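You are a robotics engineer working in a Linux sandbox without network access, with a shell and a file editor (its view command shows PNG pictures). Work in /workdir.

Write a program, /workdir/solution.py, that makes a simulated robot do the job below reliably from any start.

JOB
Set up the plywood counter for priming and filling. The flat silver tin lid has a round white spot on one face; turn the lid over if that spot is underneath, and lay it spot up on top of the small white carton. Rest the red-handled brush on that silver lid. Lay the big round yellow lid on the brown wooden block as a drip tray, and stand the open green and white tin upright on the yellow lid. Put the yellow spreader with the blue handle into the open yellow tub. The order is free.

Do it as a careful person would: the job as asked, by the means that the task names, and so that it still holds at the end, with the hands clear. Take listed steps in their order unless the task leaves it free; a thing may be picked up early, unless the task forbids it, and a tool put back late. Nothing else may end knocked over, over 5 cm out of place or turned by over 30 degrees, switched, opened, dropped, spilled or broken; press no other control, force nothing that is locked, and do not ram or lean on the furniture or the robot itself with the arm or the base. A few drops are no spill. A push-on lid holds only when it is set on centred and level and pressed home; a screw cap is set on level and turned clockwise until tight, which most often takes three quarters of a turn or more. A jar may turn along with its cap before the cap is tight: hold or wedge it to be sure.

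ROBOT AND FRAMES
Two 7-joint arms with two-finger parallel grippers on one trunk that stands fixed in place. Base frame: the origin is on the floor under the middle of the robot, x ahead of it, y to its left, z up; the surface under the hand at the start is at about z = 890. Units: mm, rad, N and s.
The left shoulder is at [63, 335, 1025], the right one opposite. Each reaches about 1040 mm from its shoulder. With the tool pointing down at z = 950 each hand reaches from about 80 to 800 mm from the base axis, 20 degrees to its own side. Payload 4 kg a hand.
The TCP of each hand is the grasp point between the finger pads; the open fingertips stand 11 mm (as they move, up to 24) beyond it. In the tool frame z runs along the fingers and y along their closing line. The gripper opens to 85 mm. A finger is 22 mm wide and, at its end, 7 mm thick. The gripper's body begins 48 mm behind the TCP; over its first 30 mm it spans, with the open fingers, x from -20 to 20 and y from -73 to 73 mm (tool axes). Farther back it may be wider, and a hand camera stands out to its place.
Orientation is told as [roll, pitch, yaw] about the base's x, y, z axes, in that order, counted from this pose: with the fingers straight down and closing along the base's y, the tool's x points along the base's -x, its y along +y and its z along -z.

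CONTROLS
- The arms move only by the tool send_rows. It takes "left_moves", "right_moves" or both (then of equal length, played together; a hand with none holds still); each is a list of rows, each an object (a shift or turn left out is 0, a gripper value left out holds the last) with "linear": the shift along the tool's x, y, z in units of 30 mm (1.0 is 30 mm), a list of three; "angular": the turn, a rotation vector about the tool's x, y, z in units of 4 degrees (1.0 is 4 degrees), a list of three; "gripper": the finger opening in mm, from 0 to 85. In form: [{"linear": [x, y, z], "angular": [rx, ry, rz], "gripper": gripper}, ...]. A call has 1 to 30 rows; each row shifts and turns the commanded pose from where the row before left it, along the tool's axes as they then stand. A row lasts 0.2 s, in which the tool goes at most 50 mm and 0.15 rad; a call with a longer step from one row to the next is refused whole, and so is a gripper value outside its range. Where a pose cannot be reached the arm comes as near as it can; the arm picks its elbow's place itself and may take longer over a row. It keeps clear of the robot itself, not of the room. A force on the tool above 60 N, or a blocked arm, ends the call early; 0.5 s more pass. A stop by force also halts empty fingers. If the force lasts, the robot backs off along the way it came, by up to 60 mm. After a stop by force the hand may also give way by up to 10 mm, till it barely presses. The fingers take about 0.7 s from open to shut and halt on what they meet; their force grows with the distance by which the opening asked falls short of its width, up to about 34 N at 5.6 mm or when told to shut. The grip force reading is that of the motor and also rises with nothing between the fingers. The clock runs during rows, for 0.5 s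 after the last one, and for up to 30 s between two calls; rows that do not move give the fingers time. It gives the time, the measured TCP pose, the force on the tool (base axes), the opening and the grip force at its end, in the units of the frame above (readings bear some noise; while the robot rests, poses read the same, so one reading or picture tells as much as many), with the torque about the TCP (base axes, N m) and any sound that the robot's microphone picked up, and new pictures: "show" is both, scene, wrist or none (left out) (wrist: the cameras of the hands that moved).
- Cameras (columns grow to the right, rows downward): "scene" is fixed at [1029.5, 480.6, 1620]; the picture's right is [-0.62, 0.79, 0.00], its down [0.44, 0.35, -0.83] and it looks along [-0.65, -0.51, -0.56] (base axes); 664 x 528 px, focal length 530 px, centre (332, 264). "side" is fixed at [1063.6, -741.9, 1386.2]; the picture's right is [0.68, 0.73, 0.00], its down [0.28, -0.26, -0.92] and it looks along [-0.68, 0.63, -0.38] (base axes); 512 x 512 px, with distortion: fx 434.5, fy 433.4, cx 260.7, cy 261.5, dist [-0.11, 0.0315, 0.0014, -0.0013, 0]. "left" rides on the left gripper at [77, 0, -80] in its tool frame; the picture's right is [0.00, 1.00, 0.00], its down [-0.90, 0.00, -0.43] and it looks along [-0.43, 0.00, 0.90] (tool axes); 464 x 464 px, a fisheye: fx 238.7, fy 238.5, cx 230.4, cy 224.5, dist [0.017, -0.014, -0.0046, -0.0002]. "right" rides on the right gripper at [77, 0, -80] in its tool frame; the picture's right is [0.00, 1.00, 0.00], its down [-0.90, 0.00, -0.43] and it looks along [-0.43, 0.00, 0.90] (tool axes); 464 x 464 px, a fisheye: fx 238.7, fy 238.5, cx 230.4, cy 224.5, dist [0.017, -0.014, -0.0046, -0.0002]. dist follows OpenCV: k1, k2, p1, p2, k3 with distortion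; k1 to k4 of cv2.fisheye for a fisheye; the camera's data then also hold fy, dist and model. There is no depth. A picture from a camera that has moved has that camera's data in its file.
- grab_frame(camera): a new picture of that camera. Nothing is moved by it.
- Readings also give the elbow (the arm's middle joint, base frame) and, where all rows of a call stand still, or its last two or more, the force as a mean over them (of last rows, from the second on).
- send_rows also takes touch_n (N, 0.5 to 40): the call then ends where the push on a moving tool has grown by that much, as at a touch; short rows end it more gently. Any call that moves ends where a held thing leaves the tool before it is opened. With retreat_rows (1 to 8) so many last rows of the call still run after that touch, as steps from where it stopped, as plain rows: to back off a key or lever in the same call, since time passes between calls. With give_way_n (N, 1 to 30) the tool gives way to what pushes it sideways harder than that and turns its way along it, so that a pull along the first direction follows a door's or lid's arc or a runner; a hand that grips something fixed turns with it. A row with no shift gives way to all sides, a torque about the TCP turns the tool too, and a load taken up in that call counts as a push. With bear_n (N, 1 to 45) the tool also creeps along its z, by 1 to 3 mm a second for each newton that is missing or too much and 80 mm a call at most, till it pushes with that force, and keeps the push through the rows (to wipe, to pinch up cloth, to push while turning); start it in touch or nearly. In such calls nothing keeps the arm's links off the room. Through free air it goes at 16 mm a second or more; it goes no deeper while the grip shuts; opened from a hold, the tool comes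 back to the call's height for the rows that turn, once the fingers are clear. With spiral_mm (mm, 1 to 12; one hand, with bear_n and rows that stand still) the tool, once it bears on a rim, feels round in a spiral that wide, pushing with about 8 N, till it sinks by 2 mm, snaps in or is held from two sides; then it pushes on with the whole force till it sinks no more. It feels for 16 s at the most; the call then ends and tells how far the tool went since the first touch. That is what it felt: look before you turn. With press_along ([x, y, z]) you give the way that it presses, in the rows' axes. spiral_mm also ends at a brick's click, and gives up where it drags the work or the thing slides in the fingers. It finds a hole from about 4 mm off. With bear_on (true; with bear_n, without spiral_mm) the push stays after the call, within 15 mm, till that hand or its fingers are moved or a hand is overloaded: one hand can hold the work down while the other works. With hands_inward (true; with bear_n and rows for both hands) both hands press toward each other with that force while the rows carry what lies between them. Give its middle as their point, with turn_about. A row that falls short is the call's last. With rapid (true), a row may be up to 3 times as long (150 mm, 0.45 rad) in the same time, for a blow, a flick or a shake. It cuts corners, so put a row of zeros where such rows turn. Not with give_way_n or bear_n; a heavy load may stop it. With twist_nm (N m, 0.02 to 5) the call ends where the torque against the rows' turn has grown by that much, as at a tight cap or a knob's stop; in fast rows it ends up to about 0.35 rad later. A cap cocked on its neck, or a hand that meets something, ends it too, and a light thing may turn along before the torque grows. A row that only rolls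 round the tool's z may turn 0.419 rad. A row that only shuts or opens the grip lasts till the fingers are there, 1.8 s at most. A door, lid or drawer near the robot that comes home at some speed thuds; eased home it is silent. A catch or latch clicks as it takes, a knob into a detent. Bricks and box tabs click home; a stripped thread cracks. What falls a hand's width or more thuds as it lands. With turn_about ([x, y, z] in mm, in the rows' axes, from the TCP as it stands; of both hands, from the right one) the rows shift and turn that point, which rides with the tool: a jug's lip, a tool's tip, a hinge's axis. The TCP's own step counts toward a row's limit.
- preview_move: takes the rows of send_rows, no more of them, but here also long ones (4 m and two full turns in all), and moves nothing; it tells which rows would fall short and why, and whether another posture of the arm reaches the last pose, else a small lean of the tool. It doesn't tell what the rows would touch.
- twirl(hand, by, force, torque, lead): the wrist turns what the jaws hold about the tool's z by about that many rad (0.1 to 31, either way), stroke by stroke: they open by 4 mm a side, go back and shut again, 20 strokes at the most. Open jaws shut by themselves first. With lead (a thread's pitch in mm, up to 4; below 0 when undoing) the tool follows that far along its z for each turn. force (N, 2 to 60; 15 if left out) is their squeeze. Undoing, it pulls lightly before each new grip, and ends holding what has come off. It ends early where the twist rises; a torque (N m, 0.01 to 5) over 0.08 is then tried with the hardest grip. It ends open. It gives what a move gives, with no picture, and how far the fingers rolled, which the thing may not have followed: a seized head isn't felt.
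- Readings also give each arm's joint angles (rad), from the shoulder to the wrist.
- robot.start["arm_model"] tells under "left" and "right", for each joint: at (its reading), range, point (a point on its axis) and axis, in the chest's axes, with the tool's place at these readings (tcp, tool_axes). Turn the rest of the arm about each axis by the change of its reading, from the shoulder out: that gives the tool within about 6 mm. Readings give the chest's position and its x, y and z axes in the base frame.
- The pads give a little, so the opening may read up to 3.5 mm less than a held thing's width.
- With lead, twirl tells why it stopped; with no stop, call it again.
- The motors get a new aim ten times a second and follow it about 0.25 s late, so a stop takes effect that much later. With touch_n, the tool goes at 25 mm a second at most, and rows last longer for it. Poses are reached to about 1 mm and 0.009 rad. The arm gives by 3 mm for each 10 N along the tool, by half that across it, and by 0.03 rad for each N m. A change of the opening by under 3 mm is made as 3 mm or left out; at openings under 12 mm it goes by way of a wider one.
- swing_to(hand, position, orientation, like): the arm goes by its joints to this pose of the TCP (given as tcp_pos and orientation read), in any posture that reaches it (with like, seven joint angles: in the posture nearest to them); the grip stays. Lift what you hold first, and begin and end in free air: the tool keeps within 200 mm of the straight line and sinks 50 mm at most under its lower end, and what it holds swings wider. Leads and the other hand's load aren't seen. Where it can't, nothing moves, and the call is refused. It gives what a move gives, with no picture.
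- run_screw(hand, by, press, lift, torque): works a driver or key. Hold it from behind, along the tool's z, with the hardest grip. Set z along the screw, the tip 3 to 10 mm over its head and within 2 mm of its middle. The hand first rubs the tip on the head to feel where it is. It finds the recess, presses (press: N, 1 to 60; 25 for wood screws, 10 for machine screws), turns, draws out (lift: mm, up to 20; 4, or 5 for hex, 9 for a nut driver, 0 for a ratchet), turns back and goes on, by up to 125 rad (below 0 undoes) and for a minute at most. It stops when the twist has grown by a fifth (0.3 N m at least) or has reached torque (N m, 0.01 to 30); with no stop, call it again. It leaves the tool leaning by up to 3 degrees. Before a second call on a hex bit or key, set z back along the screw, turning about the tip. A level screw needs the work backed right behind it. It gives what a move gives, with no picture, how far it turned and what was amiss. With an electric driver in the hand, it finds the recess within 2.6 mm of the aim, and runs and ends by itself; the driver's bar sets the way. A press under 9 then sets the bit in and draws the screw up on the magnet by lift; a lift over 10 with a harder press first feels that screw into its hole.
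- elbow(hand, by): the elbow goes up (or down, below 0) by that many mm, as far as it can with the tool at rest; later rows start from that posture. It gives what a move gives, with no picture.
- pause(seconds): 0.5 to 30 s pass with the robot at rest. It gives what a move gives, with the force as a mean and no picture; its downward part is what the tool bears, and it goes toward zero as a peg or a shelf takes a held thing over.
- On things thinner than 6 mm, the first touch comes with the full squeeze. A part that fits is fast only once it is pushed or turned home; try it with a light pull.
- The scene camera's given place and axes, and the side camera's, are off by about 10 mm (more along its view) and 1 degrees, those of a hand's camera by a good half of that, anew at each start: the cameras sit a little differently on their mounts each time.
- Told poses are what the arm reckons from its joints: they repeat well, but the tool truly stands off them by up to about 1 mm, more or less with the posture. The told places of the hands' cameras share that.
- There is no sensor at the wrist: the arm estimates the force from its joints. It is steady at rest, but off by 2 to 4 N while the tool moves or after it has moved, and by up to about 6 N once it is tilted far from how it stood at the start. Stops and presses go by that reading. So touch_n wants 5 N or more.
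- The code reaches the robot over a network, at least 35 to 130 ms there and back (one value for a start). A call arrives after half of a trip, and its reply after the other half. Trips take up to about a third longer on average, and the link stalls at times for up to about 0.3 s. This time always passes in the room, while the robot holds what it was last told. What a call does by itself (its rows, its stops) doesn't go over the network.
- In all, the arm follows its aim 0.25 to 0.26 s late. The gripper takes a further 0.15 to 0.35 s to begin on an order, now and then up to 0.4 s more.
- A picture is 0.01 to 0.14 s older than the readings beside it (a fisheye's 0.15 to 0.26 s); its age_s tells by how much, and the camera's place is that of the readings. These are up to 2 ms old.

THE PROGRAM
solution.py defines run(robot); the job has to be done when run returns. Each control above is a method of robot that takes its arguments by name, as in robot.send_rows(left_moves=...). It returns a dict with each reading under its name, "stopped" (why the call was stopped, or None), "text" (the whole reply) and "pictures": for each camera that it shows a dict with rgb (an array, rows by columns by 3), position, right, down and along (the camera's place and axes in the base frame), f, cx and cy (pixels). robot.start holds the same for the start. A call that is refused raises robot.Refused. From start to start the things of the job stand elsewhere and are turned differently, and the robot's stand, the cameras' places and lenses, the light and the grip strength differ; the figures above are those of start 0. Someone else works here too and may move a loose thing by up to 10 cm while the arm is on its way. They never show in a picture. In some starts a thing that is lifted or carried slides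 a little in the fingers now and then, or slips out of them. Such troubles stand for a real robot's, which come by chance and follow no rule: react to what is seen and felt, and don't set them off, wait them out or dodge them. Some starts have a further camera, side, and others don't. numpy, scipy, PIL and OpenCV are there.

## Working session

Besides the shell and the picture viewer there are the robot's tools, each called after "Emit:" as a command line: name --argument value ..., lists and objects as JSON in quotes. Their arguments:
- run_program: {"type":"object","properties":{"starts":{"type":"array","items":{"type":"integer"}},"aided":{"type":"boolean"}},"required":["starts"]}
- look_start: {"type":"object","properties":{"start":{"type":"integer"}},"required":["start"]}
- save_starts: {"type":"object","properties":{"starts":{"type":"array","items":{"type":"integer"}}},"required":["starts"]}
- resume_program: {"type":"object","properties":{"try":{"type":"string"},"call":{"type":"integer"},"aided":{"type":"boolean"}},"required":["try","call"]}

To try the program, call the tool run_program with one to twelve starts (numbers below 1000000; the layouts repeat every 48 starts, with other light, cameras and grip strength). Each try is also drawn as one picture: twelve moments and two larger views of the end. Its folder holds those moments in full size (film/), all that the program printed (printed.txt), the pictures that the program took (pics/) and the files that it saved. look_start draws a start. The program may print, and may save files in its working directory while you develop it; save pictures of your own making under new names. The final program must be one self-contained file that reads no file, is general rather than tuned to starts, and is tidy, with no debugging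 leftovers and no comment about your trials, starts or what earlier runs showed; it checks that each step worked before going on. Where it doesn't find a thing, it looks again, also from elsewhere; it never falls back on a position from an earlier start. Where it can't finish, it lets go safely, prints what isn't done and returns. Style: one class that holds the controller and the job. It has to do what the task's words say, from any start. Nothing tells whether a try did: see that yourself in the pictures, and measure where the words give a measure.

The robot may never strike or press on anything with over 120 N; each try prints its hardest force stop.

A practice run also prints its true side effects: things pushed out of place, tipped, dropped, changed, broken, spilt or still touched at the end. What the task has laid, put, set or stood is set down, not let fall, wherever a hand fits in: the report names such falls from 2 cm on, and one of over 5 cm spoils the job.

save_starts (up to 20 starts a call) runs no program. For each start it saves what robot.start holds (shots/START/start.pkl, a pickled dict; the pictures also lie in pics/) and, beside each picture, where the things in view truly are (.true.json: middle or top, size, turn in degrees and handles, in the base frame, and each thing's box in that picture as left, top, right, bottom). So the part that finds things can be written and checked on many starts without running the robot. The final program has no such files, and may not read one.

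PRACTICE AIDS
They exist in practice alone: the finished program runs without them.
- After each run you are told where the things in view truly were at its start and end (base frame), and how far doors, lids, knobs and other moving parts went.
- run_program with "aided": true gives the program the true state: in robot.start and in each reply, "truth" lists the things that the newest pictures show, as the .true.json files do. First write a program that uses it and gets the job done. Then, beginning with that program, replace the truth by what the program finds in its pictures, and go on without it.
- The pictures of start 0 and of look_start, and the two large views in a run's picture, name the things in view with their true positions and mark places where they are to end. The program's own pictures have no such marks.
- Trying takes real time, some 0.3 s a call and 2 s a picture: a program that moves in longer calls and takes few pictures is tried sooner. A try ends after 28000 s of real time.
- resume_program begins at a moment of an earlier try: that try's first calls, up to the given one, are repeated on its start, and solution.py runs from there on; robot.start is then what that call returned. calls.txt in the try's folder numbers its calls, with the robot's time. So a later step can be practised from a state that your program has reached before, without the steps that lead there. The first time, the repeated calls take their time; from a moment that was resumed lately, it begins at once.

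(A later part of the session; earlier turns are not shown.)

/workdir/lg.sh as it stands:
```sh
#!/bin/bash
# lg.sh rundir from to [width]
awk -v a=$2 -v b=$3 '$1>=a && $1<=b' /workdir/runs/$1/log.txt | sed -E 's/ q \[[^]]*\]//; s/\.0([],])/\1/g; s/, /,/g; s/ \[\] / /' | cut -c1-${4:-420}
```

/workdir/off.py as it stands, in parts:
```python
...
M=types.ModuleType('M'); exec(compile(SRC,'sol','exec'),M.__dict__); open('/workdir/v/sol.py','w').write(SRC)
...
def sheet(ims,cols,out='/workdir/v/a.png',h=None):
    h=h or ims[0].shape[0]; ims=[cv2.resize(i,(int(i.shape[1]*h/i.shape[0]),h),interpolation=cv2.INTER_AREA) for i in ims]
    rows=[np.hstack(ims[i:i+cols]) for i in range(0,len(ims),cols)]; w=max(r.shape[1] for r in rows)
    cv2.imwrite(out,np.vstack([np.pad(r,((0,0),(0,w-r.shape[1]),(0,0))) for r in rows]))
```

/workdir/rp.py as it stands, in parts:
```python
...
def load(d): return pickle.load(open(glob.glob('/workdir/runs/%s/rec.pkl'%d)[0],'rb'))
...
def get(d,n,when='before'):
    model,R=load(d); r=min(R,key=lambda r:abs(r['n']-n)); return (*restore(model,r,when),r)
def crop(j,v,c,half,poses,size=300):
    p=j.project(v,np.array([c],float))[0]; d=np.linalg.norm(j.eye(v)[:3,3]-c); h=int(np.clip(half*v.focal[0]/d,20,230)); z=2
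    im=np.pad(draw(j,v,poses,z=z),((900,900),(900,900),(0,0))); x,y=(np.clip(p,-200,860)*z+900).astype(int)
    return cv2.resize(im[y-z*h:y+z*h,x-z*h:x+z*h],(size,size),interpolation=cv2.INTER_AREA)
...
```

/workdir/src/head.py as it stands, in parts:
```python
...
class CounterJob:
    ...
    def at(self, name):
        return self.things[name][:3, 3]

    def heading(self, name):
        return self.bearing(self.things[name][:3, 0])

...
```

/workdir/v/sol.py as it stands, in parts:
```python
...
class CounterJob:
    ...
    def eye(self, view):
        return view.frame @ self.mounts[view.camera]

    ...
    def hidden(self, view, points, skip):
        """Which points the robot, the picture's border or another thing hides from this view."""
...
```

Emit:
run_program --starts '[338,347,351,353,355,358,360,363,370,379,384,388]'

```text
start 338: the program ran to its end; ended at 474 s after 340 calls; force stops 0; side effects: none; picture: runs/043_start338/film.png
truly, at the start (base frame, mm): primer tin lid middle [539.0, 226.0, 894.0], turned 59.0 degrees; downlight box middle [425.0, 296.0, 945.0], turned 58.0 degrees; filler tub lid middle [460.0, -50.0, 906.0], turned -90.0 degrees; oak worktop offcut middle [732.0, 55.0, 903.0], turned -174.0 degrees; primer tin middle [808.0, 265.0, 925.0], turned -140.0 degrees; plastic spreader middle [749.0, -144.0, 898.0], turned -162.0 degrees; yellow filler tub middle [723.0, -341.0, 979.0], turned -99.0 degrees; paint brush middle [454.0, -378.0, 896.0], turned 105.0 degrees
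truly, at the end (base frame, mm): primer tin lid middle [429.0, 287.0, 1004.0], turned 141.0 degrees; downlight box middle [425.0, 294.0, 945.0], turned 58.0 degrees; filler tub lid middle [742.0, 56.0, 934.0], turned -89.0 degrees; oak worktop offcut middle [732.0, 55.0, 903.0], turned -174.0 degrees; primer tin middle [738.0, 57.0, 973.0], turned -158.0 degrees; yellow filler tub middle [723.0, -341.0, 979.0], turned -99.0 degrees; paint brush middle [431.0, 291.0, 1015.0], turned -136.0 degrees
truly, parts that move: peninsula top drawer slides from 0 (shut) to 410 (open) mm: 0 at the start, 0 to 0 on the way, 0 at the end
| sye-r90@35 Gye-l32@60 Pye-l14@72 Gti-l70@95 Pti-l70@109 [132 look spreader moved 84 ] Gsp-r35@147 Psp-r35@163ASIDE Gsp-r80@186 Psp-r45@202 ssi-l90@221 Gsi-l20@247 Psi-l13@266 Gbr-r70@285 Pbr-r70@301 | REFUSED swing_to it found no way there; nothing moved
cpu 70

start 347: the program ran to its end; ended at 557 s after 382 calls; force stops 0; side effects: none; picture: runs/043_start347/film.png
truly, at the start (base frame, mm): primer tin lid middle [390.0, 309.0, 894.0], turned -70.0 degrees; downlight box middle [513.0, 355.0, 945.0], turned -70.0 degrees; filler tub lid middle [460.0, -50.0, 906.0], turned -90.0 degrees; oak worktop offcut middle [692.0, -20.0, 903.0], turned -2.0 degrees; primer tin middle [667.0, 352.0, 925.0], turned 18.0 degrees; plastic spreader middle [867.0, -207.0, 898.0], turned 155.0 degrees; yellow filler tub middle [624.0, -322.0, 979.0], turned 15.0 degrees; paint brush middle [415.0, -320.0, 896.0], turned -115.0 degrees
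truly, at the end (base frame, mm): primer tin lid middle [516.0, 366.0, 1004.0], turned -179.0 degrees; downlight box middle [513.0, 356.0, 945.0], turned -70.0 degrees; filler tub lid middle [698.0, -17.0, 934.0], turned -96.0 degrees; oak worktop offcut middle [692.0, -20.0, 903.0], turned -2.0 degrees; primer tin middle [695.0, -19.0, 973.0], turned -51.0 degrees; yellow filler tub middle [624.0, -322.0, 979.0], turned 15.0 degrees; paint brush middle [507.0, 370.0, 1015.0], turned -46.0 degrees
truly, parts that move: peninsula top drawer slides from 0 (shut) to 410 (open) mm: 0 at the start, 0 to 0 on the way, 0 at the end
| sye-r90@35 Gye-l20@61 Pye-l14@76 Gti-l80@96 Pti-l80@110 Gsp-r45@130 Psp-r45@148ASIDE Gsp-r80@168 STOP 173 stopped (right hand): the held thing left the tool; the commanded pose is now the measured one
LOST@173 The spreader has slipped while it was carried.
| ssi-r75@213 Gsi-r20@237 Psi-r13@259 Gbr-l45@288 Pbr-l45@304 Gsp-r80@323 Psp-r45@340 | cpu 98

start 351: the program ran to its end; ended at 471 s after 322 calls; force stops 0; side effects: none; picture: runs/043_start351/film.png
truly, at the start (base frame, mm): primer tin lid middle [634.0, 189.0, 894.0], turned -142.0 degrees; downlight box middle [717.0, 84.0, 945.0], turned -142.0 degrees; filler tub lid middle [510.0, -50.0, 906.0], turned -90.0 degrees; oak worktop offcut middle [984.0, 121.0, 903.0], turned -5.0 degrees; primer tin middle [841.0, 344.0, 925.0], turned 52.0 degrees; plastic spreader middle [930.0, -84.0, 898.0], turned -100.0 degrees; yellow filler tub middle [731.0, -366.0, 979.0], turned 97.0 degrees; paint brush middle [494.0, -330.0, 896.0], turned -117.0 degrees
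truly, at the end (base frame, mm): primer tin lid middle [714.0, 79.0, 1004.0], turned 1.0 degrees; downlight box middle [716.0, 86.0, 945.0], turned -142.0 degrees; filler tub lid middle [993.0, 120.0, 933.0], turned -120.0 degrees; oak worktop offcut middle [984.0, 121.0, 903.0], turned -5.0 degrees; primer tin middle [991.0, 118.0, 973.0], turned 74.0 degrees; yellow filler tub middle [731.0, -366.0, 979.0], turned 97.0 degrees; paint brush middle [725.0, 83.0, 1015.0], turned -149.0 degrees
truly, parts that move: peninsula top drawer slides from 0 (shut) to 410 (open) mm: 0 at the start, 0 to 0 on the way, 0 at the end; peninsula middle drawer slides from 0 (shut) to 410 (open) mm: 0 at the start, 0 to 0 on the way, 0 at the end
| sye-r90@35 Gye-l20@59 Pye-l14@78 Gti-l35@102 Pti-l35@116 ssp-r40@138 Gsp-r80@163 Psp-r45@179 ssi-l90@200 Gsi-l20@224 Psi-l13@243 Gbr-r58@264 Pbr-r58@281 | cpu 75

start 353: the program ran to its end; ended at 509 s after 340 calls; force stops 0; side effects: none; picture: runs/043_start353/film.png
truly, at the start (base frame, mm): primer tin lid middle [238.0, 244.0, 894.0], turned -178.0 degrees; downlight box middle [242.0, 110.0, 945.0], turned -178.0 degrees; filler tub lid middle [310.0, -100.0, 906.0], turned -90.0 degrees; oak worktop offcut middle [664.0, -11.0, 903.0], turned 8.0 degrees; primer tin middle [729.0, 295.0, 925.0], turned -65.0 degrees; plastic spreader middle [710.0, -323.0, 898.0], turned -87.0 degrees; yellow filler tub middle [542.0, -426.0, 979.0], turned -73.0 degrees; paint brush middle [320.0, -320.0, 896.0], turned -114.0 degrees
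truly, at the end (base frame, mm): primer tin lid middle [238.0, 104.0, 1004.0], turned -32.0 degrees; downlight box middle [242.0, 110.0, 945.0], turned -179.0 degrees; filler tub lid middle [668.0, -22.0, 933.0], turned -93.0 degrees; oak worktop offcut middle [664.0, -11.0, 903.0], turned 8.0 degrees; primer tin middle [666.0, -18.0, 973.0], turned -66.0 degrees; yellow filler tub middle [542.0, -426.0, 979.0], turned -73.0 degrees; paint brush middle [240.0, 108.0, 1015.0], turned -136.0 degrees
truly, parts that move: peninsula top drawer slides from 0 (shut) to 410 (open) mm: 0 at the start, 0 to 0 on the way, 0 at the end
| sye-r90@35 sye-l90@55 Gye-l0@77 Pye-l14@92 Gti-l80@115 Pti-l80@129 Gsp-r90@149 Psp-r55@162 ssi-l62@185 Gsi-l20@209 Psi-l13@225 Gbr-l58@243 STOP 248 stopped (left hand): the held thing left the tool; the commanded pose is now the measured one
LOST@248 The brush has slipped while it was carried.
| Gbr-l70@291 Pbr-l70@301 | cpu 87

start 355: the program ran to its end; ended at 444 s after 295 calls; force stops 0; side effects: none; picture: runs/043_start355/film.png
truly, at the start (base frame, mm): primer tin lid middle [417.0, 55.0, 894.0], turned -23.0 degrees; downlight box middle [469.0, 178.0, 945.0], turned -23.0 degrees; filler tub lid middle [410.0, -100.0, 907.0], turned -90.0 degrees; oak worktop offcut middle [832.0, -20.0, 903.0], turned -6.0 degrees; primer tin middle [753.0, 187.0, 925.0], turned 114.0 degrees; plastic spreader middle [813.0, -353.0, 898.0], turned -36.0 degrees; yellow filler tub middle [567.0, -391.0, 979.0], turned -61.0 degrees; paint brush middle [338.0, -373.0, 896.0], turned 87.0 degrees
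truly, at the end (base frame, mm): primer tin lid middle [468.0, 170.0, 1004.0], turned -68.0 degrees; downlight box middle [470.0, 178.0, 945.0], turned -23.0 degrees; filler tub lid middle [841.0, -23.0, 933.0], turned -87.0 degrees; oak worktop offcut middle [832.0, -20.0, 903.0], turned -6.0 degrees; primer tin middle [831.0, -2.0, 973.0], turned 84.0 degrees; yellow filler tub middle [567.0, -391.0, 979.0], turned -61.0 degrees; paint brush middle [465.0, 161.0, 1015.0], turned 75.0 degrees
truly, parts that move: peninsula top drawer slides from 0 (shut) to 410 (open) mm: 0 at the start, 0 to 0 on the way, 0 at the end; peninsula middle drawer slides from 0 (shut) to 410 (open) mm: 0 at the start, 0 to 0 on the way, 0 at the end
| sye-l90@35 Gye-l32@57 Pye-l14@75 Gti-l58@97 Pti-l58@112 Gsp-r70@139 Psp-r75@156 ssi-l90@176 Gsi-l32@198 Psi-l13@218 Gbr-l70@243 Pbr-l70@257 | cpu 75

start 358: the program ran to its end; ended at 653 s after 408 calls; force stops 0; side effects: none; picture: runs/043_start358/film.png
truly, at the start (base frame, mm): primer tin lid middle [433.0, 397.0, 894.0], turned -115.0 degrees; downlight box middle [552.0, 343.0, 945.0], turned -114.0 degrees; filler tub lid middle [460.0, -50.0, 906.0], turned -90.0 degrees; oak worktop offcut middle [822.0, 90.0, 903.0], turned -7.0 degrees; primer tin middle [862.0, 280.0, 925.0], turned 7.0 degrees; plastic spreader middle [776.0, -181.0, 898.0], turned -117.0 degrees; yellow filler tub middle [551.0, -342.0, 979.0], turned -88.0 degrees; paint brush middle [384.0, -284.0, 896.0], turned -69.0 degrees
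truly, at the end (base frame, mm): primer tin lid middle [561.0, 349.0, 1004.0], turned 109.0 degrees; downlight box middle [552.0, 342.0, 945.0], turned -114.0 degrees; filler tub lid middle [835.0, 90.0, 933.0], turned -112.0 degrees; oak worktop offcut middle [822.0, 90.0, 903.0], turned -7.0 degrees; primer tin middle [829.0, 88.0, 973.0], turned -13.0 degrees; yellow filler tub middle [551.0, -342.0, 979.0], turned -88.0 degrees; paint brush middle [548.0, 351.0, 1015.0], turned -15.0 degrees
truly, parts that move: peninsula top drawer slides from 0 (shut) to 410 (open) mm: 0 at the start, 0 to 0 on the way, 0 at the end
| | sye-r90@67 Gye-l20@91 Pye-l14@103 STOP 130 stopped in row 5 (left hand): the held thing left the tool; the commanded pose is now the measured o
The tin was missed or has slipped while it was lifted.
Gti-l58@126!FAIL | Gsp-r58@172 Psp-r58@182ASIDE STOP 209 stopped in row 5 (right hand): the held thing left the tool; the commanded pose is now the measured 
The spreader was missed or has slipped while it was lifted.
Gsp-r90@205!FAIL | Gsi-l20@248 Psi-l13@269 Gbr-l58@290 Pbr-l58@305 Gti-l58@322 Pti-l58@333 Gsp-r90@354 Psp-r55@369 | cpu 111

start 360: the program ran to its end; ended at 535 s after 373 calls; force stops 0; side effects: none; picture: runs/043_start360/film.png
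truly, at the start (base frame, mm): primer tin lid middle [583.0, 219.0, 894.0], turned 40.0 degrees; downlight box middle [497.0, 321.0, 945.0], turned 40.0 degrees; filler tub lid middle [510.0, -50.0, 906.0], turned -90.0 degrees; oak worktop offcut middle [974.0, 106.0, 903.0], turned -147.0 degrees; primer tin middle [752.0, 203.0, 925.0], turned 62.0 degrees; plastic spreader middle [720.0, -130.0, 898.0], turned -132.0 degrees; yellow filler tub middle [852.0, -381.0, 979.0], turned 156.0 degrees; paint brush middle [504.0, -317.0, 896.0], turned 103.0 degrees
truly, at the end (base frame, mm): primer tin lid middle [507.0, 331.0, 1004.0], turned 22.0 degrees; downlight box middle [498.0, 322.0, 945.0], turned 40.0 degrees; filler tub lid middle [983.0, 103.0, 934.0], turned -101.0 degrees; oak worktop offcut middle [974.0, 106.0, 903.0], turned -147.0 degrees; primer tin middle [978.0, 106.0, 973.0], turned -20.0 degrees; yellow filler tub middle [852.0, -381.0, 979.0], turned 156.0 degrees; paint brush middle [508.0, 335.0, 1015.0], turned -136.0 degrees
truly, parts that move: peninsula top drawer slides from 0 (shut) to 410 (open) mm: 0 at the start, 0 to 0 on the way, 0 at the end; peninsula middle drawer slides from 0 (shut) to 410 (open) mm: 0 at the start, 0 to 0 on the way, 0 at the end
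| sye-r90@35 Gye-l20@63 Pye-l14@76 Gti-l35@96 STOP 119 stopped in row 2 (left hand): the arm was blocked; the commanded pose is now the measured one
STOP 125 stopped in row 4 (left hand): the arm was blocked; the commanded pose is now the measured one
Pti-l35@124 Gsp-r70@148 Psp-r70@158ASIDE Gsp-r80@176 STOP 181 stopped (right hand): the held thing left the tool; the commanded pose is now the measured one
LOST@181 The spreader has slipped while it was carried.
| ssi-l90@220 Gsi-r32@243 Psi-r13@264 Gbr-r58@284 Pbr-r58@297 Gsp-r80@316 Psp-r45@334 | cpu 92

start 363: the program ran to its end; ended at 822 s after 530 calls; force stops 0; side effects: paint brush tipped; picture: runs/043_start363/film.png
truly, at the start (base frame, mm): primer tin lid middle [766.0, 28.0, 911.0], turned 87.0 degrees; downlight box middle [631.0, 41.0, 945.0], turned 86.0 degrees; filler tub lid middle [460.0, -50.0, 906.0], turned -90.0 degrees; oak worktop offcut middle [896.0, 65.0, 903.0], turned -171.0 degrees; primer tin middle [730.0, 260.0, 925.0], turned -145.0 degrees; plastic spreader middle [812.0, -167.0, 898.0], turned 24.0 degrees; yellow filler tub middle [632.0, -339.0, 979.0], turned 88.0 degrees; paint brush middle [425.0, -321.0, 896.0], turned -85.0 degrees
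truly, at the end (base frame, mm): primer tin lid middle [631.0, 30.0, 1004.0], turned -164.0 degrees; downlight box middle [631.0, 41.0, 945.0], turned 86.0 degrees; filler tub lid middle [902.0, 64.0, 933.0], turned -59.0 degrees; oak worktop offcut middle [896.0, 65.0, 903.0], turned -171.0 degrees; primer tin middle [890.0, 75.0, 973.0], turned -168.0 degrees; yellow filler tub middle [632.0, -339.0, 979.0], turned 88.0 degrees; paint brush middle [621.0, 31.0, 1015.0], turned 0.0 degrees
truly, parts that move: peninsula top drawer slides from 0 (shut) to 410 (open) mm: 0 at the start, 0 to 0 on the way, 0 at the end
| nsi-l50@35 sye-l90@54 sye-l90@71 Gye-l0@94 [115 look gone ['silver lid']] Pye-l14@115 [136 look tin moved 84 ] Gti-l45@145 [157 look gone ['silver lid']] Pti-l45@157 Gsp-r80@180 STOP 185 stopped (right hand): the held thing left the tool; the commanded pose is now the measured one
LOST@185 The spreader has slipped while it was carried.
| ssi-r50@231 ssi-r62@247 ssi-r90@263 Gsi-l32@291 Psi-l13@311 STOP 335 stopped in row 5 (right hand): the held thing left the tool; the commanded pose is now the measured 
The brush was missed or has slipped while it was lifted.
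Gbr-r70@331!FAIL | Gsp-r80@384 Psp-r65@404 Gbr-r70@428 STOP 435 stopped (right hand): the held thing left the tool; the commanded pose is now the measured one
LOST@436 The brush has slipped while it was carried.
| Gbr-r70@477 Pbr-r70@492 | cpu 160

start 370: the program ran to its end; ended at 952 s after 586 calls; force stops 0; side effects: none; picture: runs/043_start370/film.png
truly, at the start (base frame, mm): primer tin lid middle [785.0, -10.0, 894.0], turned 10.0 degrees; downlight box middle [762.0, 122.0, 945.0], turned 10.0 degrees; filler tub lid middle [510.0, -100.0, 906.0], turned -90.0 degrees; oak worktop offcut middle [979.0, 94.0, 903.0], turned -174.0 degrees; primer tin middle [792.0, 294.0, 925.0], turned -63.0 degrees; plastic spreader middle [748.0, -153.0, 898.0], turned -133.0 degrees; yellow filler tub middle [849.0, -417.0, 979.0], turned -116.0 degrees; paint brush middle [510.0, -316.0, 896.0], turned -103.0 degrees
truly, at the end (base frame, mm): primer tin lid middle [781.0, 117.0, 1004.0], turned -88.0 degrees; downlight box middle [762.0, 122.0, 945.0], turned 10.0 degrees; filler tub lid middle [978.0, 94.0, 929.0], turned -45.0 degrees; oak worktop offcut middle [979.0, 94.0, 903.0], turned -174.0 degrees; primer tin middle [957.0, 99.0, 970.0], turned -140.0 degrees; yellow filler tub middle [849.0, -417.0, 979.0], turned -116.0 degrees; paint brush middle [784.0, 123.0, 1015.0], turned -119.0 degrees
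truly, parts that move: peninsula top drawer slides from 0 (shut) to 410 (open) mm: 0 at the start, 0 to 0 on the way, 0 at the end; peninsula middle drawer slides from 0 (shut) to 410 (open) mm: 0 at the start, 0 to 0 on the way, 0 at the end
| sye-r90@35 Gye-r20@55 REFUSED swing_to it found no way there; nothing moved
Pye-r14@78 Gti-l35@100 STOP 112 stopped (left hand): the held thing left the tool; the commanded pose is now the measured one
LOST@112 The tin has slipped while it was carried.
| Gsp-r58@152 Psp-r58@162ASIDE Gsp-r80@183 Psp-r45@198 ssi-r62@214 ssi-r90@230 Gsi-l20@258 STOP 264 stopped (left hand): the held thing left the tool; the commanded pose is now the measured one
LOST@264 The silver lid has slipped while it was carried.
| Gti-l35@304 Pti-l35@328!FAIL | ssi-r90@374 ssi-r90@391 Gsi-l20@417 STOP 432 stopped (left hand): the held thing left the tool; the commanded pose is now the measured one
LOST@432 The silver lid has slipped while it was carried.
| ssi-r75@472 Gsi-r20@496 Psi-r13@513 Gbr-r45@535 Pbr-r45@548 | cpu 193

start 379: the program ran to its end; ended at 493 s after 302 calls; force stops 0; side effects: none; picture: runs/043_start379/film.png
truly, at the start (base frame, mm): primer tin lid middle [581.0, 141.0, 894.0], turned 162.0 degrees; downlight box middle [497.0, 75.0, 945.0], turned 137.0 degrees; filler tub lid middle [310.0, -100.0, 906.0], turned -90.0 degrees; oak worktop offcut middle [728.0, 56.0, 903.0], turned 169.0 degrees; primer tin middle [595.0, 251.0, 925.0], turned 109.0 degrees; plastic spreader middle [688.0, -405.0, 898.0], turned 136.0 degrees; yellow filler tub middle [475.0, -344.0, 979.0], turned 103.0 degrees; paint brush middle [274.0, -340.0, 896.0], turned -83.0 degrees
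truly, at the end (base frame, mm): primer tin lid middle [495.0, 67.0, 1004.0], turned 3.0 degrees; downlight box middle [498.0, 76.0, 945.0], turned 137.0 degrees; filler tub lid middle [733.0, 62.0, 933.0], turned -62.0 degrees; oak worktop offcut middle [728.0, 56.0, 903.0], turned 169.0 degrees; primer tin middle [712.0, 52.0, 973.0], turned 150.0 degrees; yellow filler tub middle [475.0, -344.0, 979.0], turned 103.0 degrees; paint brush middle [481.0, 62.0, 1015.0], turned -15.0 degrees
truly, parts that move: peninsula top drawer slides from 0 (shut) to 410 (open) mm: 0 at the start, 0 to 0 on the way, 0 at the end
| sye-r90@35 Gye-l0@61 Pye-l14@82 Gti-l80@109 Pti-l80@127 Gsp-r80@147 Psp-r45@163 ssi-l75@183 Gsi-l20@205 Psi-l13@223 Gbr-l58@248 Pbr-l58@264 | cpu 93

start 384: the program ran to its end; ended at 552 s after 367 calls; force stops 0; side effects: none; picture: runs/043_start384/film.png
truly, at the start (base frame, mm): primer tin lid middle [360.0, 173.0, 894.0], turned -12.0 degrees; downlight box middle [390.0, 318.0, 945.0], turned -12.0 degrees; filler tub lid middle [310.0, -100.0, 906.0], turned -90.0 degrees; oak worktop offcut middle [579.0, -48.0, 903.0], turned 100.0 degrees; primer tin middle [628.0, 254.0, 925.0], turned -137.0 degrees; plastic spreader middle [673.0, -356.0, 898.0], turned 177.0 degrees; yellow filler tub middle [457.0, -387.0, 979.0], turned -75.0 degrees; paint brush middle [282.0, -430.0, 896.0], turned 101.0 degrees
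truly, at the end (base frame, mm): primer tin lid middle [384.0, 315.0, 1004.0], turned -155.0 degrees; downlight box middle [390.0, 321.0, 945.0], turned -11.0 degrees; filler tub lid middle [582.0, -49.0, 933.0], turned -96.0 degrees; oak worktop offcut middle [579.0, -48.0, 903.0], turned 100.0 degrees; primer tin middle [582.0, -49.0, 973.0], turned -108.0 degrees; yellow filler tub middle [457.0, -387.0, 979.0], turned -75.0 degrees; paint brush middle [387.0, 303.0, 1015.0], turned 105.0 degrees
truly, parts that move: peninsula top drawer slides from 0 (shut) to 410 (open) mm: 0 at the start, 0 to 0 on the way, 0 at the end
| | sye-l90@67 Gye-r0@93 Pye-r14@112 Gti-l90@133 Pti-l90@148 Gsp-r80@168 Psp-r45@187 ssi-r90@211 ssi-r62@232 Gsi-l20@259 Psi-l13@280 Gbr-l58@306 Pbr-l58@328 | cpu 90

start 388: the program ran to its end; ended at 686 s after 417 calls; force stops 0; side effects: none; picture: runs/043_start388/film.png
truly, at the start (base frame, mm): primer tin lid middle [368.0, 94.0, 905.0], turned -35.0 degrees; downlight box middle [444.0, 204.0, 945.0], turned -34.0 degrees; filler tub lid middle [360.0, -51.0, 907.0], turned -90.0 degrees; oak worktop offcut middle [730.0, 60.0, 903.0], turned -2.0 degrees; primer tin middle [827.0, 287.0, 925.0], turned 31.0 degrees; plastic spreader middle [688.0, -133.0, 898.0], turned 27.0 degrees; yellow filler tub middle [568.0, -346.0, 979.0], turned -119.0 degrees; paint brush middle [324.0, -385.0, 896.0], turned 42.0 degrees
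truly, at the end (base frame, mm): primer tin lid middle [441.0, 197.0, 1004.0], turned -149.0 degrees; downlight box middle [444.0, 204.0, 945.0], turned -33.0 degrees; filler tub lid middle [736.0, 63.0, 933.0], turned -74.0 degrees; oak worktop offcut middle [730.0, 60.0, 903.0], turned -2.0 degrees; primer tin middle [724.0, 85.0, 973.0], turned 5.0 degrees; yellow filler tub middle [568.0, -346.0, 979.0], turned -119.0 degrees; paint brush middle [444.0, 187.0, 1015.0], turned 105.0 degrees
truly, parts that move: peninsula top drawer slides from 0 (shut) to 410 (open) mm: 0 at the start, 0 to 0 on the way, 0 at the end
| sye-l90@35 Gye-l45@58 Pye-l14@69 Gti-l70@89 Pti-l70@103!FAIL | The spreader was missed or has slipped while it was lifted.
Gsp-r90@155!FAIL | [194 survey spreader moved 69 ] ssi-r90@202 ssi-l75@225 Gsi-l20@248 Psi-l13@264 Gbr-r80@283 STOP 290 stopped (right hand): the held thing left the tool; the commanded pose is now the measured one
LOST@291 The brush has slipped while it was carried.
| Gsp-r90@334 Psp-r55@350 Gbr-l80@369 Pbr-l80@380 | cpu 126
```

```bash
cd /workdir; grep -l "tipped" runs/*/*.txt 2>/dev/null | head; ls runs/043_start363; ./lg.sh 043_start360 100 135 260; echo; ./lg.sh 043_start370 304 336 260; echo; ./lg.sh 043_start388 89 112 260
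```

```text
calls.txt
film
film.png
log.txt
pics
printed.txt
rec.pkl
solution.py
100 161 l send_ [784.8,171.4,996.9] F [0.1,-4.6,-5.7] w 7.6   
101 163 l swing [793.4,148.1,1001.3] F [-0.1,-5,-5.3] w 7.6 dq 0.01  
102 166 l swing [603.5,-239.2,1029] F [-0.7,-1.7,-8.3] w 7.6 dq 0.03  
103 167 l swing [604.4,-165.4,1048] F [0.4,-1.2,-7.6] w 7.6 dq 0.03  
104 168 l swing [598.1,-117.7,1049.8] F [1.5,-1.4,-6.1] w 7.6 dq 0.04  
105 170 l swing [589.2,-84.1,1046] F [0.5,-2,-7.6] w 7.6 dq 0.05  
106 170 l swing [600.7,-78.9,1044.1] F [0,-2.3,-8.1] w 7.6 dq 0.04  
107 171 l swing [605.8,-74.9,1043.4] F [0.3,-1.6,-7.6] w 7.6 dq 0.01  
108 172 l swing [610.3,-71.6,1042.5] F [0.6,-1.8,-7.6] w 7.6 dq 0.08  
109 174 l swing [617.6,-63.7,1041.9] F [-0.2,-1.7,-8] w 7.6 dq 0.06  
110 175 l swing [611.6,-112.9,1037.4] F [0.3,-0.8,-7.9] w 7.6 dq 0.05  
111 177 l swing [591.3,-188.8,1035.3] F [-0.5,-0.2,-7.1] w 7.6 dq 0.02  
112 178 l swing [556.8,-265.6,1038.9] F [0.3,-0.3,-8.1] w 7.6 dq 0.04  
113 179 l swing [575,-280.3,1051] F [0.8,-0.7,-7.4] w 7.6 dq 0.02  
114 181 l swing [768.3,-191.5,1073.8] F [-0.2,-0.6,-8.4] w 7.6 dq 0.01  
115 183 l swing [879.5,-73.2,1074.2] F [0.8,-1.4,-8.5] w 7.6 dq 0.00  
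116 185 l swing [893.1,-50.9,1071.4] F [1.3,-1,-7.9] w 7.6 dq 0.01  
117 186 l swing [905.5,-27,1067.4] F [1,-2.3,-8.2] w 7.6 dq 0.02  
118 187 l swing [956.5,64.6,1013.4] F [0,-2.2,-8] w 7.6 dq 0.06  
119 188 l send_ [954.8,67.1,1008] F [-0.4,-1.3,-7.4] w 7.6  stopped in row 2 (left hand): the arm was blocked; the commanded pose is now the measured one 
124 look tub(854,-383,890)0.60/86 e-1 blo(976,105,889)0.66/62 e-1 yel(983,104,916)0.57/78 e-1 tin(986,104,946)0.37/113 e-1 car(497,322,890)0.50/74 e-1 sil(582,220,890)0.60/44 e-1 spr(721,-130,890)0.59/54 e-1 bru(506,-315,889)0.58/58 e-1 spot False high [0,0] g
124 ACT P tin left 3.649651930156529 35.00000000000002
125 192 l send_ [947.8,67.9,1011.2] F [0.5,-1.8,-8.3] w 7.6  stopped in row 4 (left hand): the arm was blocked; the commanded pose is now the measured one 
126 194 l send_ ['touch_n'] [946.8,68.5,1008.7] F [0.6,-0.9,-6.5] w 7.6  stopped in row 4 (left hand): the force on the tool changed by as much as was asked; the commanded pose now lies on the  
127 195 l send_ ['touch_n'] [945.8,68.6,1008.9] F [-0.2,-0.9,-4] w 7.6  stopped in row 4 (left hand): the force on the tool changed by as much as was asked; the commanded pose now lies on the  
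128 196 l send_ ['touch_n'] [947.4,69.4,1009.7] F [1.2,-0.9,-3.5] w 7.6  stopped in row 4 (left hand): the force on the tool changed by as much as was asked; the commanded pose now lies on the  
129 198 l send_ [947.6,68.1,1008.8] F [0.6,0,-3.5] w 22.1   
130 199 l send_ [947.5,69.2,1039] F [-0.6,-1.4,-3.2] w 22.1   
135 look tub(854,-382,890)0.61/91 e-1 blo(976,106,889)0.65/66 e-1 yel(983,104,916)0.58/84 e-1 tin(980,105,938)0.51/154 e-1 car(496,322,890)0.54/74 e-1 sil(582,220,890)0.59/44 e-1 spr(722,-129,890)0.58/52 e-1 bru(506,-315,889)0.58/60 e-1 spot False high [0,0] g

304 look tub(852,-419,890)0.62/103 e-1 blo(980,94,889)0.66/55 e-1 yel(979,95,916)0.78/82 e-1 car(760,120,890)0.63/87 e-1 spr(860,-417,937)0.00/0 e-1 bru(510,-318,889)0.60/63 e-1 tin(623,137,890)0.56/141 e-1 sil(548,-68,893)0.63/44 e-1 spot False high [-1,0.1] 
304 ACT G tin left 4.755969320103364 35.00058973932182
305 514 l send_ [580.3,157.8,998.7] F [0.1,1.8,1.4] w 42.4   
306 518 l send_ ['touch_n'] [578.8,156.2,951.9] F [0.2,0.7,1.9] w 42.4   
307 519 l send_ [579.1,156.8,953.6] F [-1.6,1.3,5.3] w 10.8   
308 521 l send_ [579.6,156.7,997.1] F [-0.1,0.8,-3.2] w 9.2   
309 534 l swing [563.6,293.2,973.6] F [0,-0.2,-3.7] w 9.2 dq 0.01  
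310 535 l swing [605.6,310,977.5] F [1.7,1.7,-3.3] w 8.4 dq 0.02  
311 538 l swing [745,352.5,1004.3] F [1.4,1.4,-2.2] w 8.0 dq 0.04  
312 540 l swing [739.5,365,1003] F [1,0.8,-1.3] w 8.0 dq 0.02  
313 541 l swing [728.3,369.8,1002.1] F [-1.3,1.1,-1] w 8.0 dq 0.02  
314 542 l swing [721.6,373.7,1002.6] F [0.1,0.5,-3.3] w 8.0 dq 0.02  
315 543 l swing [727.7,352,1017.6] F [0.4,-0.1,-1.1] w 8.0 dq 0.03  
316 545 l swing [756.4,345.9,1037.5] F [1.4,1.4,-1.3] w 8.0 dq 0.05  
317 546 l swing [781.9,340.4,1057.4] F [0.3,1.6,-1.1] w 8.0 dq 0.04  
318 548 l swing [814.4,329.6,1080.6] F [1.6,0.3,-2.1] w 8.0 dq 0.05  
319 549 l swing [881.6,316.4,1107.3] F [0,0.7,-0.7] w 8.0 dq 0.03  
320 551 l swing [938.2,288,1095.2] F [1.7,1.7,-1.9] w 8.0 dq 0.01  
321 552 l swing [944,287.3,1088.6] F [0.4,3.5,-1.4] w 8.0 dq 0.01  
322 553 l swing [964.3,137,1037.1] F [2.4,0.6,-2.6] w 8.0 dq 0.02  
323 554 l swing [966.9,143.1,1041.1] F [1.4,1.7,-2.9] w 8.0 dq 0.03  
328 look tub(851,-419,890)0.62/103 e-1 blo(980,94,889)0.66/54 e-1 yel(979,95,916)0.57/96 e-1 car(759,120,890)0.55/26 e-1 spr(860,-417,937)0.00/0 e-1 bru(510,-318,889)0.60/63 e-1 tin(962,96,978)0.42/107 e-1 sil(547,-68,893)0.64/44 e-1 spot False high [-1,-0] go
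328 ACT P tin left 2.810892964322474 35.00000000000001
329 557 l send_ [963.3,145.2,1040.2] F [1.7,2.7,-3.4] w 8.0   
330 561 l send_ ['touch_n'] [962.4,144.7,1007.2] F [1.5,1.9,1.4] w 8.0  stopped in row 14 (left hand): the force on the tool changed by as much as was asked; the commanded pose now lies on the 
331 562 l send_ ['touch_n'] [961.6,145.1,1006.8] F [-0.4,2.1,6.5] w 8.0   
332 563 l send_ ['touch_n'] [962,145.5,1006.5] F [-2.1,1.7,11.4] w 8.4   
333 565 l send_ [961.6,145.9,1006.5] F [0.7,0.9,2] w 22.0   
334 568 l send_ [965.1,142.8,1028] F [0.4,1.9,0.3] w 22.0   
335 569 l send_ [965.6,143.2,1027.9] F [1.2,2.1,1.2] w 85.2   

89 look tub(570,-347,890)0.60/76 e-1 blo(730,58,889)0.66/69 e-1 yel(737,59,916)0.59/96 e-1 tin(827,286,889)0.68/139 e-1 car(444,202,890)0.55/40 e-1 sil(369,91,899)0.46/27 e-1 spr(689,-133,889)0.67/42 e-1 bru(325,-386,890)0.59/49 e-1 spot False high [-0.3,1] go
89 ACT G tin left 1.37705253406683 70.0001242691385
90 153 l send_ [805.6,242.6,997] F [0.4,-0.1,0.2] w 41.6   
91 157 l send_ ['touch_n'] [806.7,242.7,951] F [-0.2,0,1.2] w 41.6   
92 159 l send_ [807,241.8,950.7] F [0.3,1.4,0.2] w 5.6   
93 161 l send_ [806.3,242.9,997.8] F [1.7,-0.5,-3.5] w 5.6   
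94 162 l swing [784.1,195.3,1020.4] F [0.6,1.3,-4.4] w 4.8 dq 0.01  
95 163 l swing [783.6,194.6,1021] F [0.6,0.4,-4.2] w 4.8 dq 0.00  
96 165 l swing [768.1,166,1030.3] F [1.4,0.2,-4.2] w 4.8 dq 0.01  
97 166 l swing [732.9,109.4,1042.7] F [1.8,-0.2,-4.2] w 4.8 dq 0.03  
98 167 l swing [693,47.9,1039.2] F [0,-0.1,-3.5] w 4.8 dq 0.01  
103 look tub(569,-347,890)0.63/95 e-1 blo(731,59,889)0.68/71 e-1 yel(735,63,916)0.67/92 e-1 tin(730,78,981)0.54/109 e-1 car(444,202,890)0.55/76 e-1 sil(368,91,899)0.43/39 e-1 spr(688,-133,889)0.70/98 e-1 bru(325,-385,890)0.58/45 e-1 spot False high [-0.5,0.9] 
103 ACT P tin left 0.31296628714762376 70.00000000000001
104 172 l send_ [689.3,52.3,1035.6] F [-0.2,-0.3,-4.9] w 4.8   
105 176 l send_ ['touch_n'] [688.8,52.6,1001.8] F [0.8,0.6,-1.8] w 4.8  stopped in row 14 (left hand): the force on the tool changed by as much as was asked; the commanded pose now lies on the 
106 177 l send_ ['touch_n'] [688.6,52.9,1001.8] F [-0.1,0.3,4.4] w 4.8   
107 178 l send_ ['touch_n'] [688.6,52.7,1001.6] F [-0.7,0.4,10.5] w 4.8   
108 180 l send_ [688.3,52.9,1001.3] F [0.4,-0.3,0.3] w 22.1   
109 182 l send_ [690.2,54.9,1026.2] F [0.3,0.3,0] w 22.1   
110 184 l send_ [690.3,55.1,1026] F [0.2,0.3,0] w 84.8   
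```

View /workdir/runs/043_start363/film.png

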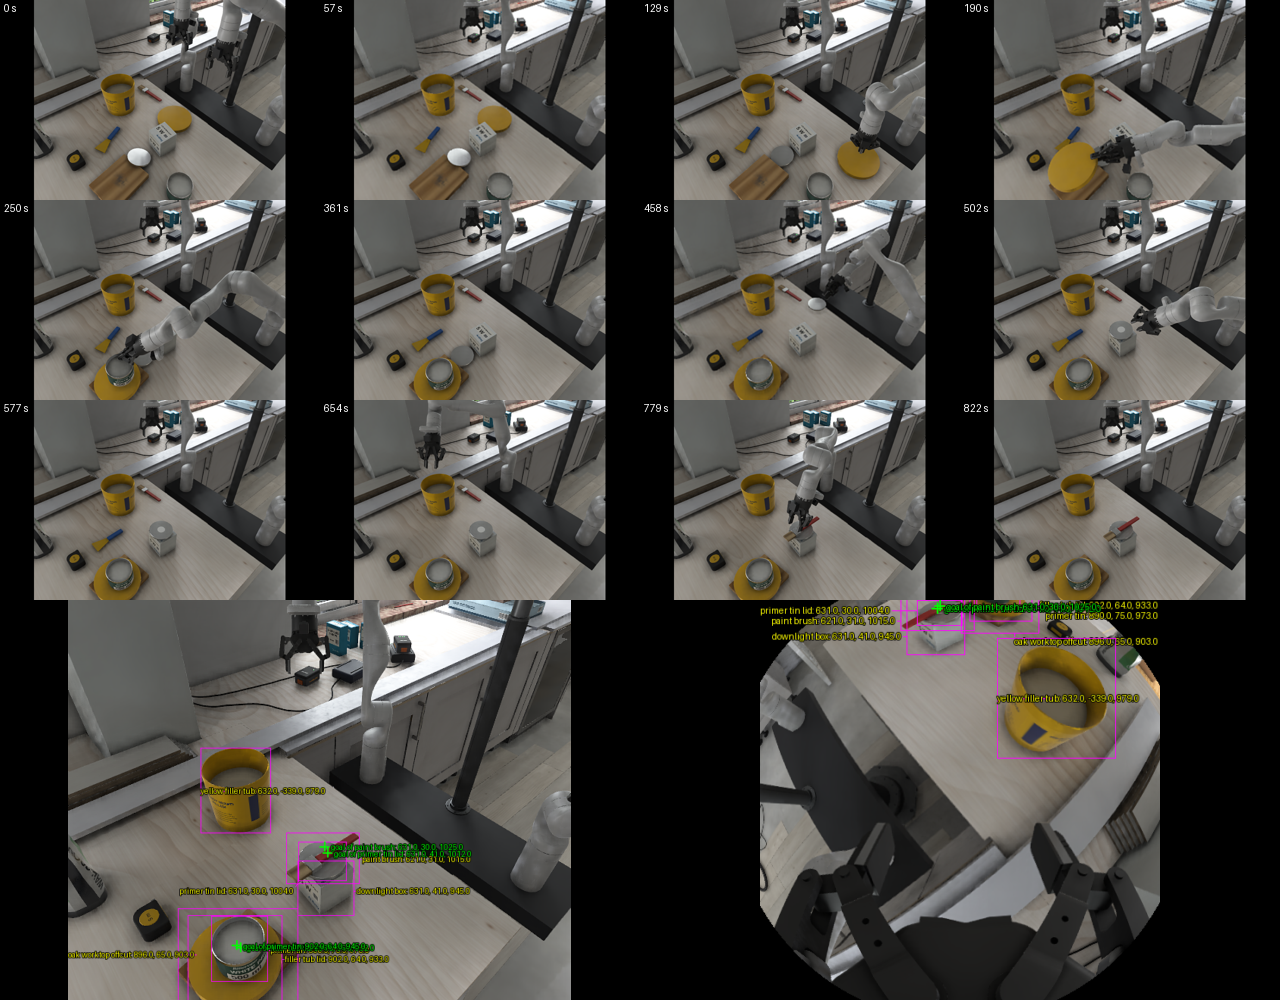

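```bash
cd /workdir && awk '$1>=114 && $1<=130 && ($3=="l")' runs/043_start360/log.txt | cut -c1-170; ./lg.sh 043_start363 326 345 200; ./lg.sh 043_start363 424 445 200; cat > x6.py <<'EOF'
from rp import *
ims=[]
model,R=load('043_start363')
for n in (331,428,477,530):
    j,V,r=get('043_start363',n,'after'); c=j.at('brush'); print(r['n'],r['kind'],c.round(),j.heading('brush'))
    V=sorted(V,key=lambda v:np.linalg.norm(j.eye(v)[:3,3]-c)+1000*j.hidden(v,np.array([[c+15*M.UP]]),['brush']).all())[:3]
    ims+=[crop(j,v,c,125,{},400) for v in V]
sheet(ims,3)
EOF
python x6.py
```

```text
114 181 l swing [] [768.3, -191.5, 1073.8] F [-0.2, -0.6, -8.4] w 7.6 q [0.88, 0.91, 0.73, 0.9, 2.08, -0.62, 0.64] dq 0.01  
115 183 l swing [] [879.5, -73.2, 1074.2] F [0.8, -1.4, -8.5] w 7.6 q [0.55, 1.03, 0.71, 0.6, 1.97, -0.82, 0.73] dq 0.00  
116 185 l swing [] [893.1, -50.9, 1071.4] F [1.3, -1.0, -7.9] w 7.6 q [0.5, 1.05, 0.7, 0.56, 1.96, -0.84, 0.74] dq 0.01  
117 186 l swing [] [905.5, -27.0, 1067.4] F [1.0, -2.3, -8.2] w 7.6 q [0.45, 1.06, 0.69, 0.54, 1.94, -0.85, 0.77] dq 0.02  
118 187 l swing [] [956.5, 64.6, 1013.4] F [0.0, -2.2, -8.0] w 7.6 q [0.34, 1.16, 0.72, 0.48, 1.94, -0.81, 0.7] dq 0.06  
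119 188 l send_ [] [954.8, 67.1, 1008.0] F [-0.4, -1.3, -7.4] w 7.6 q [0.35, 1.16, 0.73, 0.48, 1.95, -0.82, 0.7]  stopped in row 2 (left hand): the arm was blocked; the c
125 192 l send_ [] [947.8, 67.9, 1011.2] F [0.5, -1.8, -8.3] w 7.6 q [0.37, 1.12, 0.71, 0.57, 1.92, -0.79, 0.76]  stopped in row 4 (left hand): the arm was blocked; the c
126 194 l send_ ['touch_n'] [946.8, 68.5, 1008.7] F [0.6, -0.9, -6.5] w 7.6 q [0.38, 1.12, 0.7, 0.61, 1.91, -0.77, 0.8]  stopped in row 4 (left hand): the force on the to
127 195 l send_ ['touch_n'] [945.8, 68.6, 1008.9] F [-0.2, -0.9, -4.0] w 7.6 q [0.38, 1.11, 0.69, 0.64, 1.9, -0.75, 0.83]  stopped in row 4 (left hand): the force on the 
128 196 l send_ ['touch_n'] [947.4, 69.4, 1009.7] F [1.2, -0.9, -3.5] w 7.6 q [0.38, 1.1, 0.67, 0.65, 1.88, -0.74, 0.85]  stopped in row 4 (left hand): the force on the t
129 198 l send_ [] [947.6, 68.1, 1008.8] F [0.6, 0.0, -3.5] w 22.1 q [0.38, 1.1, 0.66, 0.66, 1.87, -0.73, 0.87]   
130 199 l send_ [] [947.5, 69.2, 1039.0] F [-0.6, -1.4, -3.2] w 22.1 q [0.36, 1.1, 0.71, 0.56, 1.91, -0.8, 0.77]   
326 516 r swing [430,-363.1,958.6] F [-0.6,1.2,0.5] w 68.0 dq 0.08  
331 look tub(633,-339,890)0.70/88 e-1 blo(897,64,890)0.65/62 e-1 yel(902,64,916)0.66/70 e-1 tin(891,76,938)0.57/106 e-1 car(631,39,890)0.52/56 e-1 sil(632,30,1000)0.59/53 e-1 bru(427,-323,889)0.59/99 
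331 ACT G brush right 0.5329431455234834 70.00028359412555
332 519 r send_ [431.7,-364.3,959.4] F [0,0.8,-0.1] w 68.0   
333 523 r send_ ['touch_n'] [431,-364.7,913.1] F [0.4,1.1,1.2] w 68.0   
334 525 r send_ [431.5,-364.3,915.4] F [1.6,1,4.8] w 38.5   
335 527 r send_ [432.1,-364.8,957.1] F [-0.9,-0.1,-0.8] w 0.0  stopped in row 5 (right hand): the held thing left the tool; the commanded pose is now the measured one 
336 528 r send_ [432.4,-364.6,957.3] F [-0.7,0,-0.9] w 68.4   
337 529 r send_ [431.4,-364.3,959] F [-0.2,0.5,-0.8] w 68.4   
338 530 r send_ [431.5,-364.5,958.9] F [-0.4,0.7,-0.9] w 85.1   
341 533 r swing [412.4,-407.2,959.8] F [-0.4,2.1,0.8] w 85.1 dq 0.07  
342 534 r swing [404.2,-390.4,971.6] F [-1.3,0,-1.8] w 85.1 dq 0.08  
343 536 r swing [452.7,-311.6,1067.3] F [0,-0.1,-2.1] w 85.1 dq 0.04  
344 537 r swing [460.7,-269.2,1121.9] F [-0.3,0.3,-1.6] w 85.1 dq 0.03  
345 538 r swing [465.9,-252.6,1136.4] F [-0.8,0.1,-0.4] w 85.1 dq 0.02  
428 look tub(632,-340,890)0.68/83 e-1 blo(897,64,890)0.65/62 e-1 yel(902,64,916)0.66/70 e-1 tin(891,76,938)0.57/106 e-1 car(630,39,890)0.51/56 e-1 sil(630,27,1000)0.59/53 e-1 bru(430,-328,889)0.66/105
428 ACT G brush right 0.5782625829340973 69.99942410953065
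429 670 r send_ [434.3,-364.3,959.2] F [0.1,0,-2.3] w 67.5   
430 673 r send_ ['touch_n'] [434.2,-364,914.7] F [0.7,0.2,0] w 67.5   
431 675 r send_ [433.9,-364.3,915.6] F [1.4,0.1,2.2] w 38.1   
432 677 r send_ [433.7,-364,958.3] F [0.2,0.5,-2.1] w 38.1   
433 678 r swing [446.6,-369.8,995.3] F [0.8,1.5,-2.9] w 38.1 dq 0.02  
434 679 r swing [458.2,-381.5,1054.6] F [0.6,1,-2.2] w 38.1 dq 0.04  
435 681 r swing [459.3,-352.5,1084.7] F [-0.8,2.4,-1.5] w 8.8 dq 0.02 stopped (right hand): the held thing left the tool; the commanded pose is now the measured one 
436 682 r swing [442.1,-339.7,1068.7] F [0.9,0.6,-0.9] w 0.0 dq 0.02  
437 683 r send_ [442.2,-339.7,1068.9] F [0.4,1,-0.9] w 53.7   
438 685 r send_ [440.6,-364.1,1112.2] F [1.4,1.7,-0.7] w 53.7   
439 687 r send_ [440.6,-363.9,1112.2] F [1.3,1.7,-0.5] w 85.1   
442 691 r swing [479.9,-199.6,1240.6] F [0,0.3,-1.4] w 85.1 dq 0.04  
445 695 r swing [668.6,-35.7,1469.9] F [0.9,-0.2,-2.4] w 85.1 dq 0.01  
331 look [ 428. -323.  890.] -84.77593370882633
428 look [ 431. -328.  890.] -85.05434538642527
477 look [ 392. -315.  890.] -104.04829674113152
530 survey [ 624.   32. 1009.] 0.043050595572836726
```

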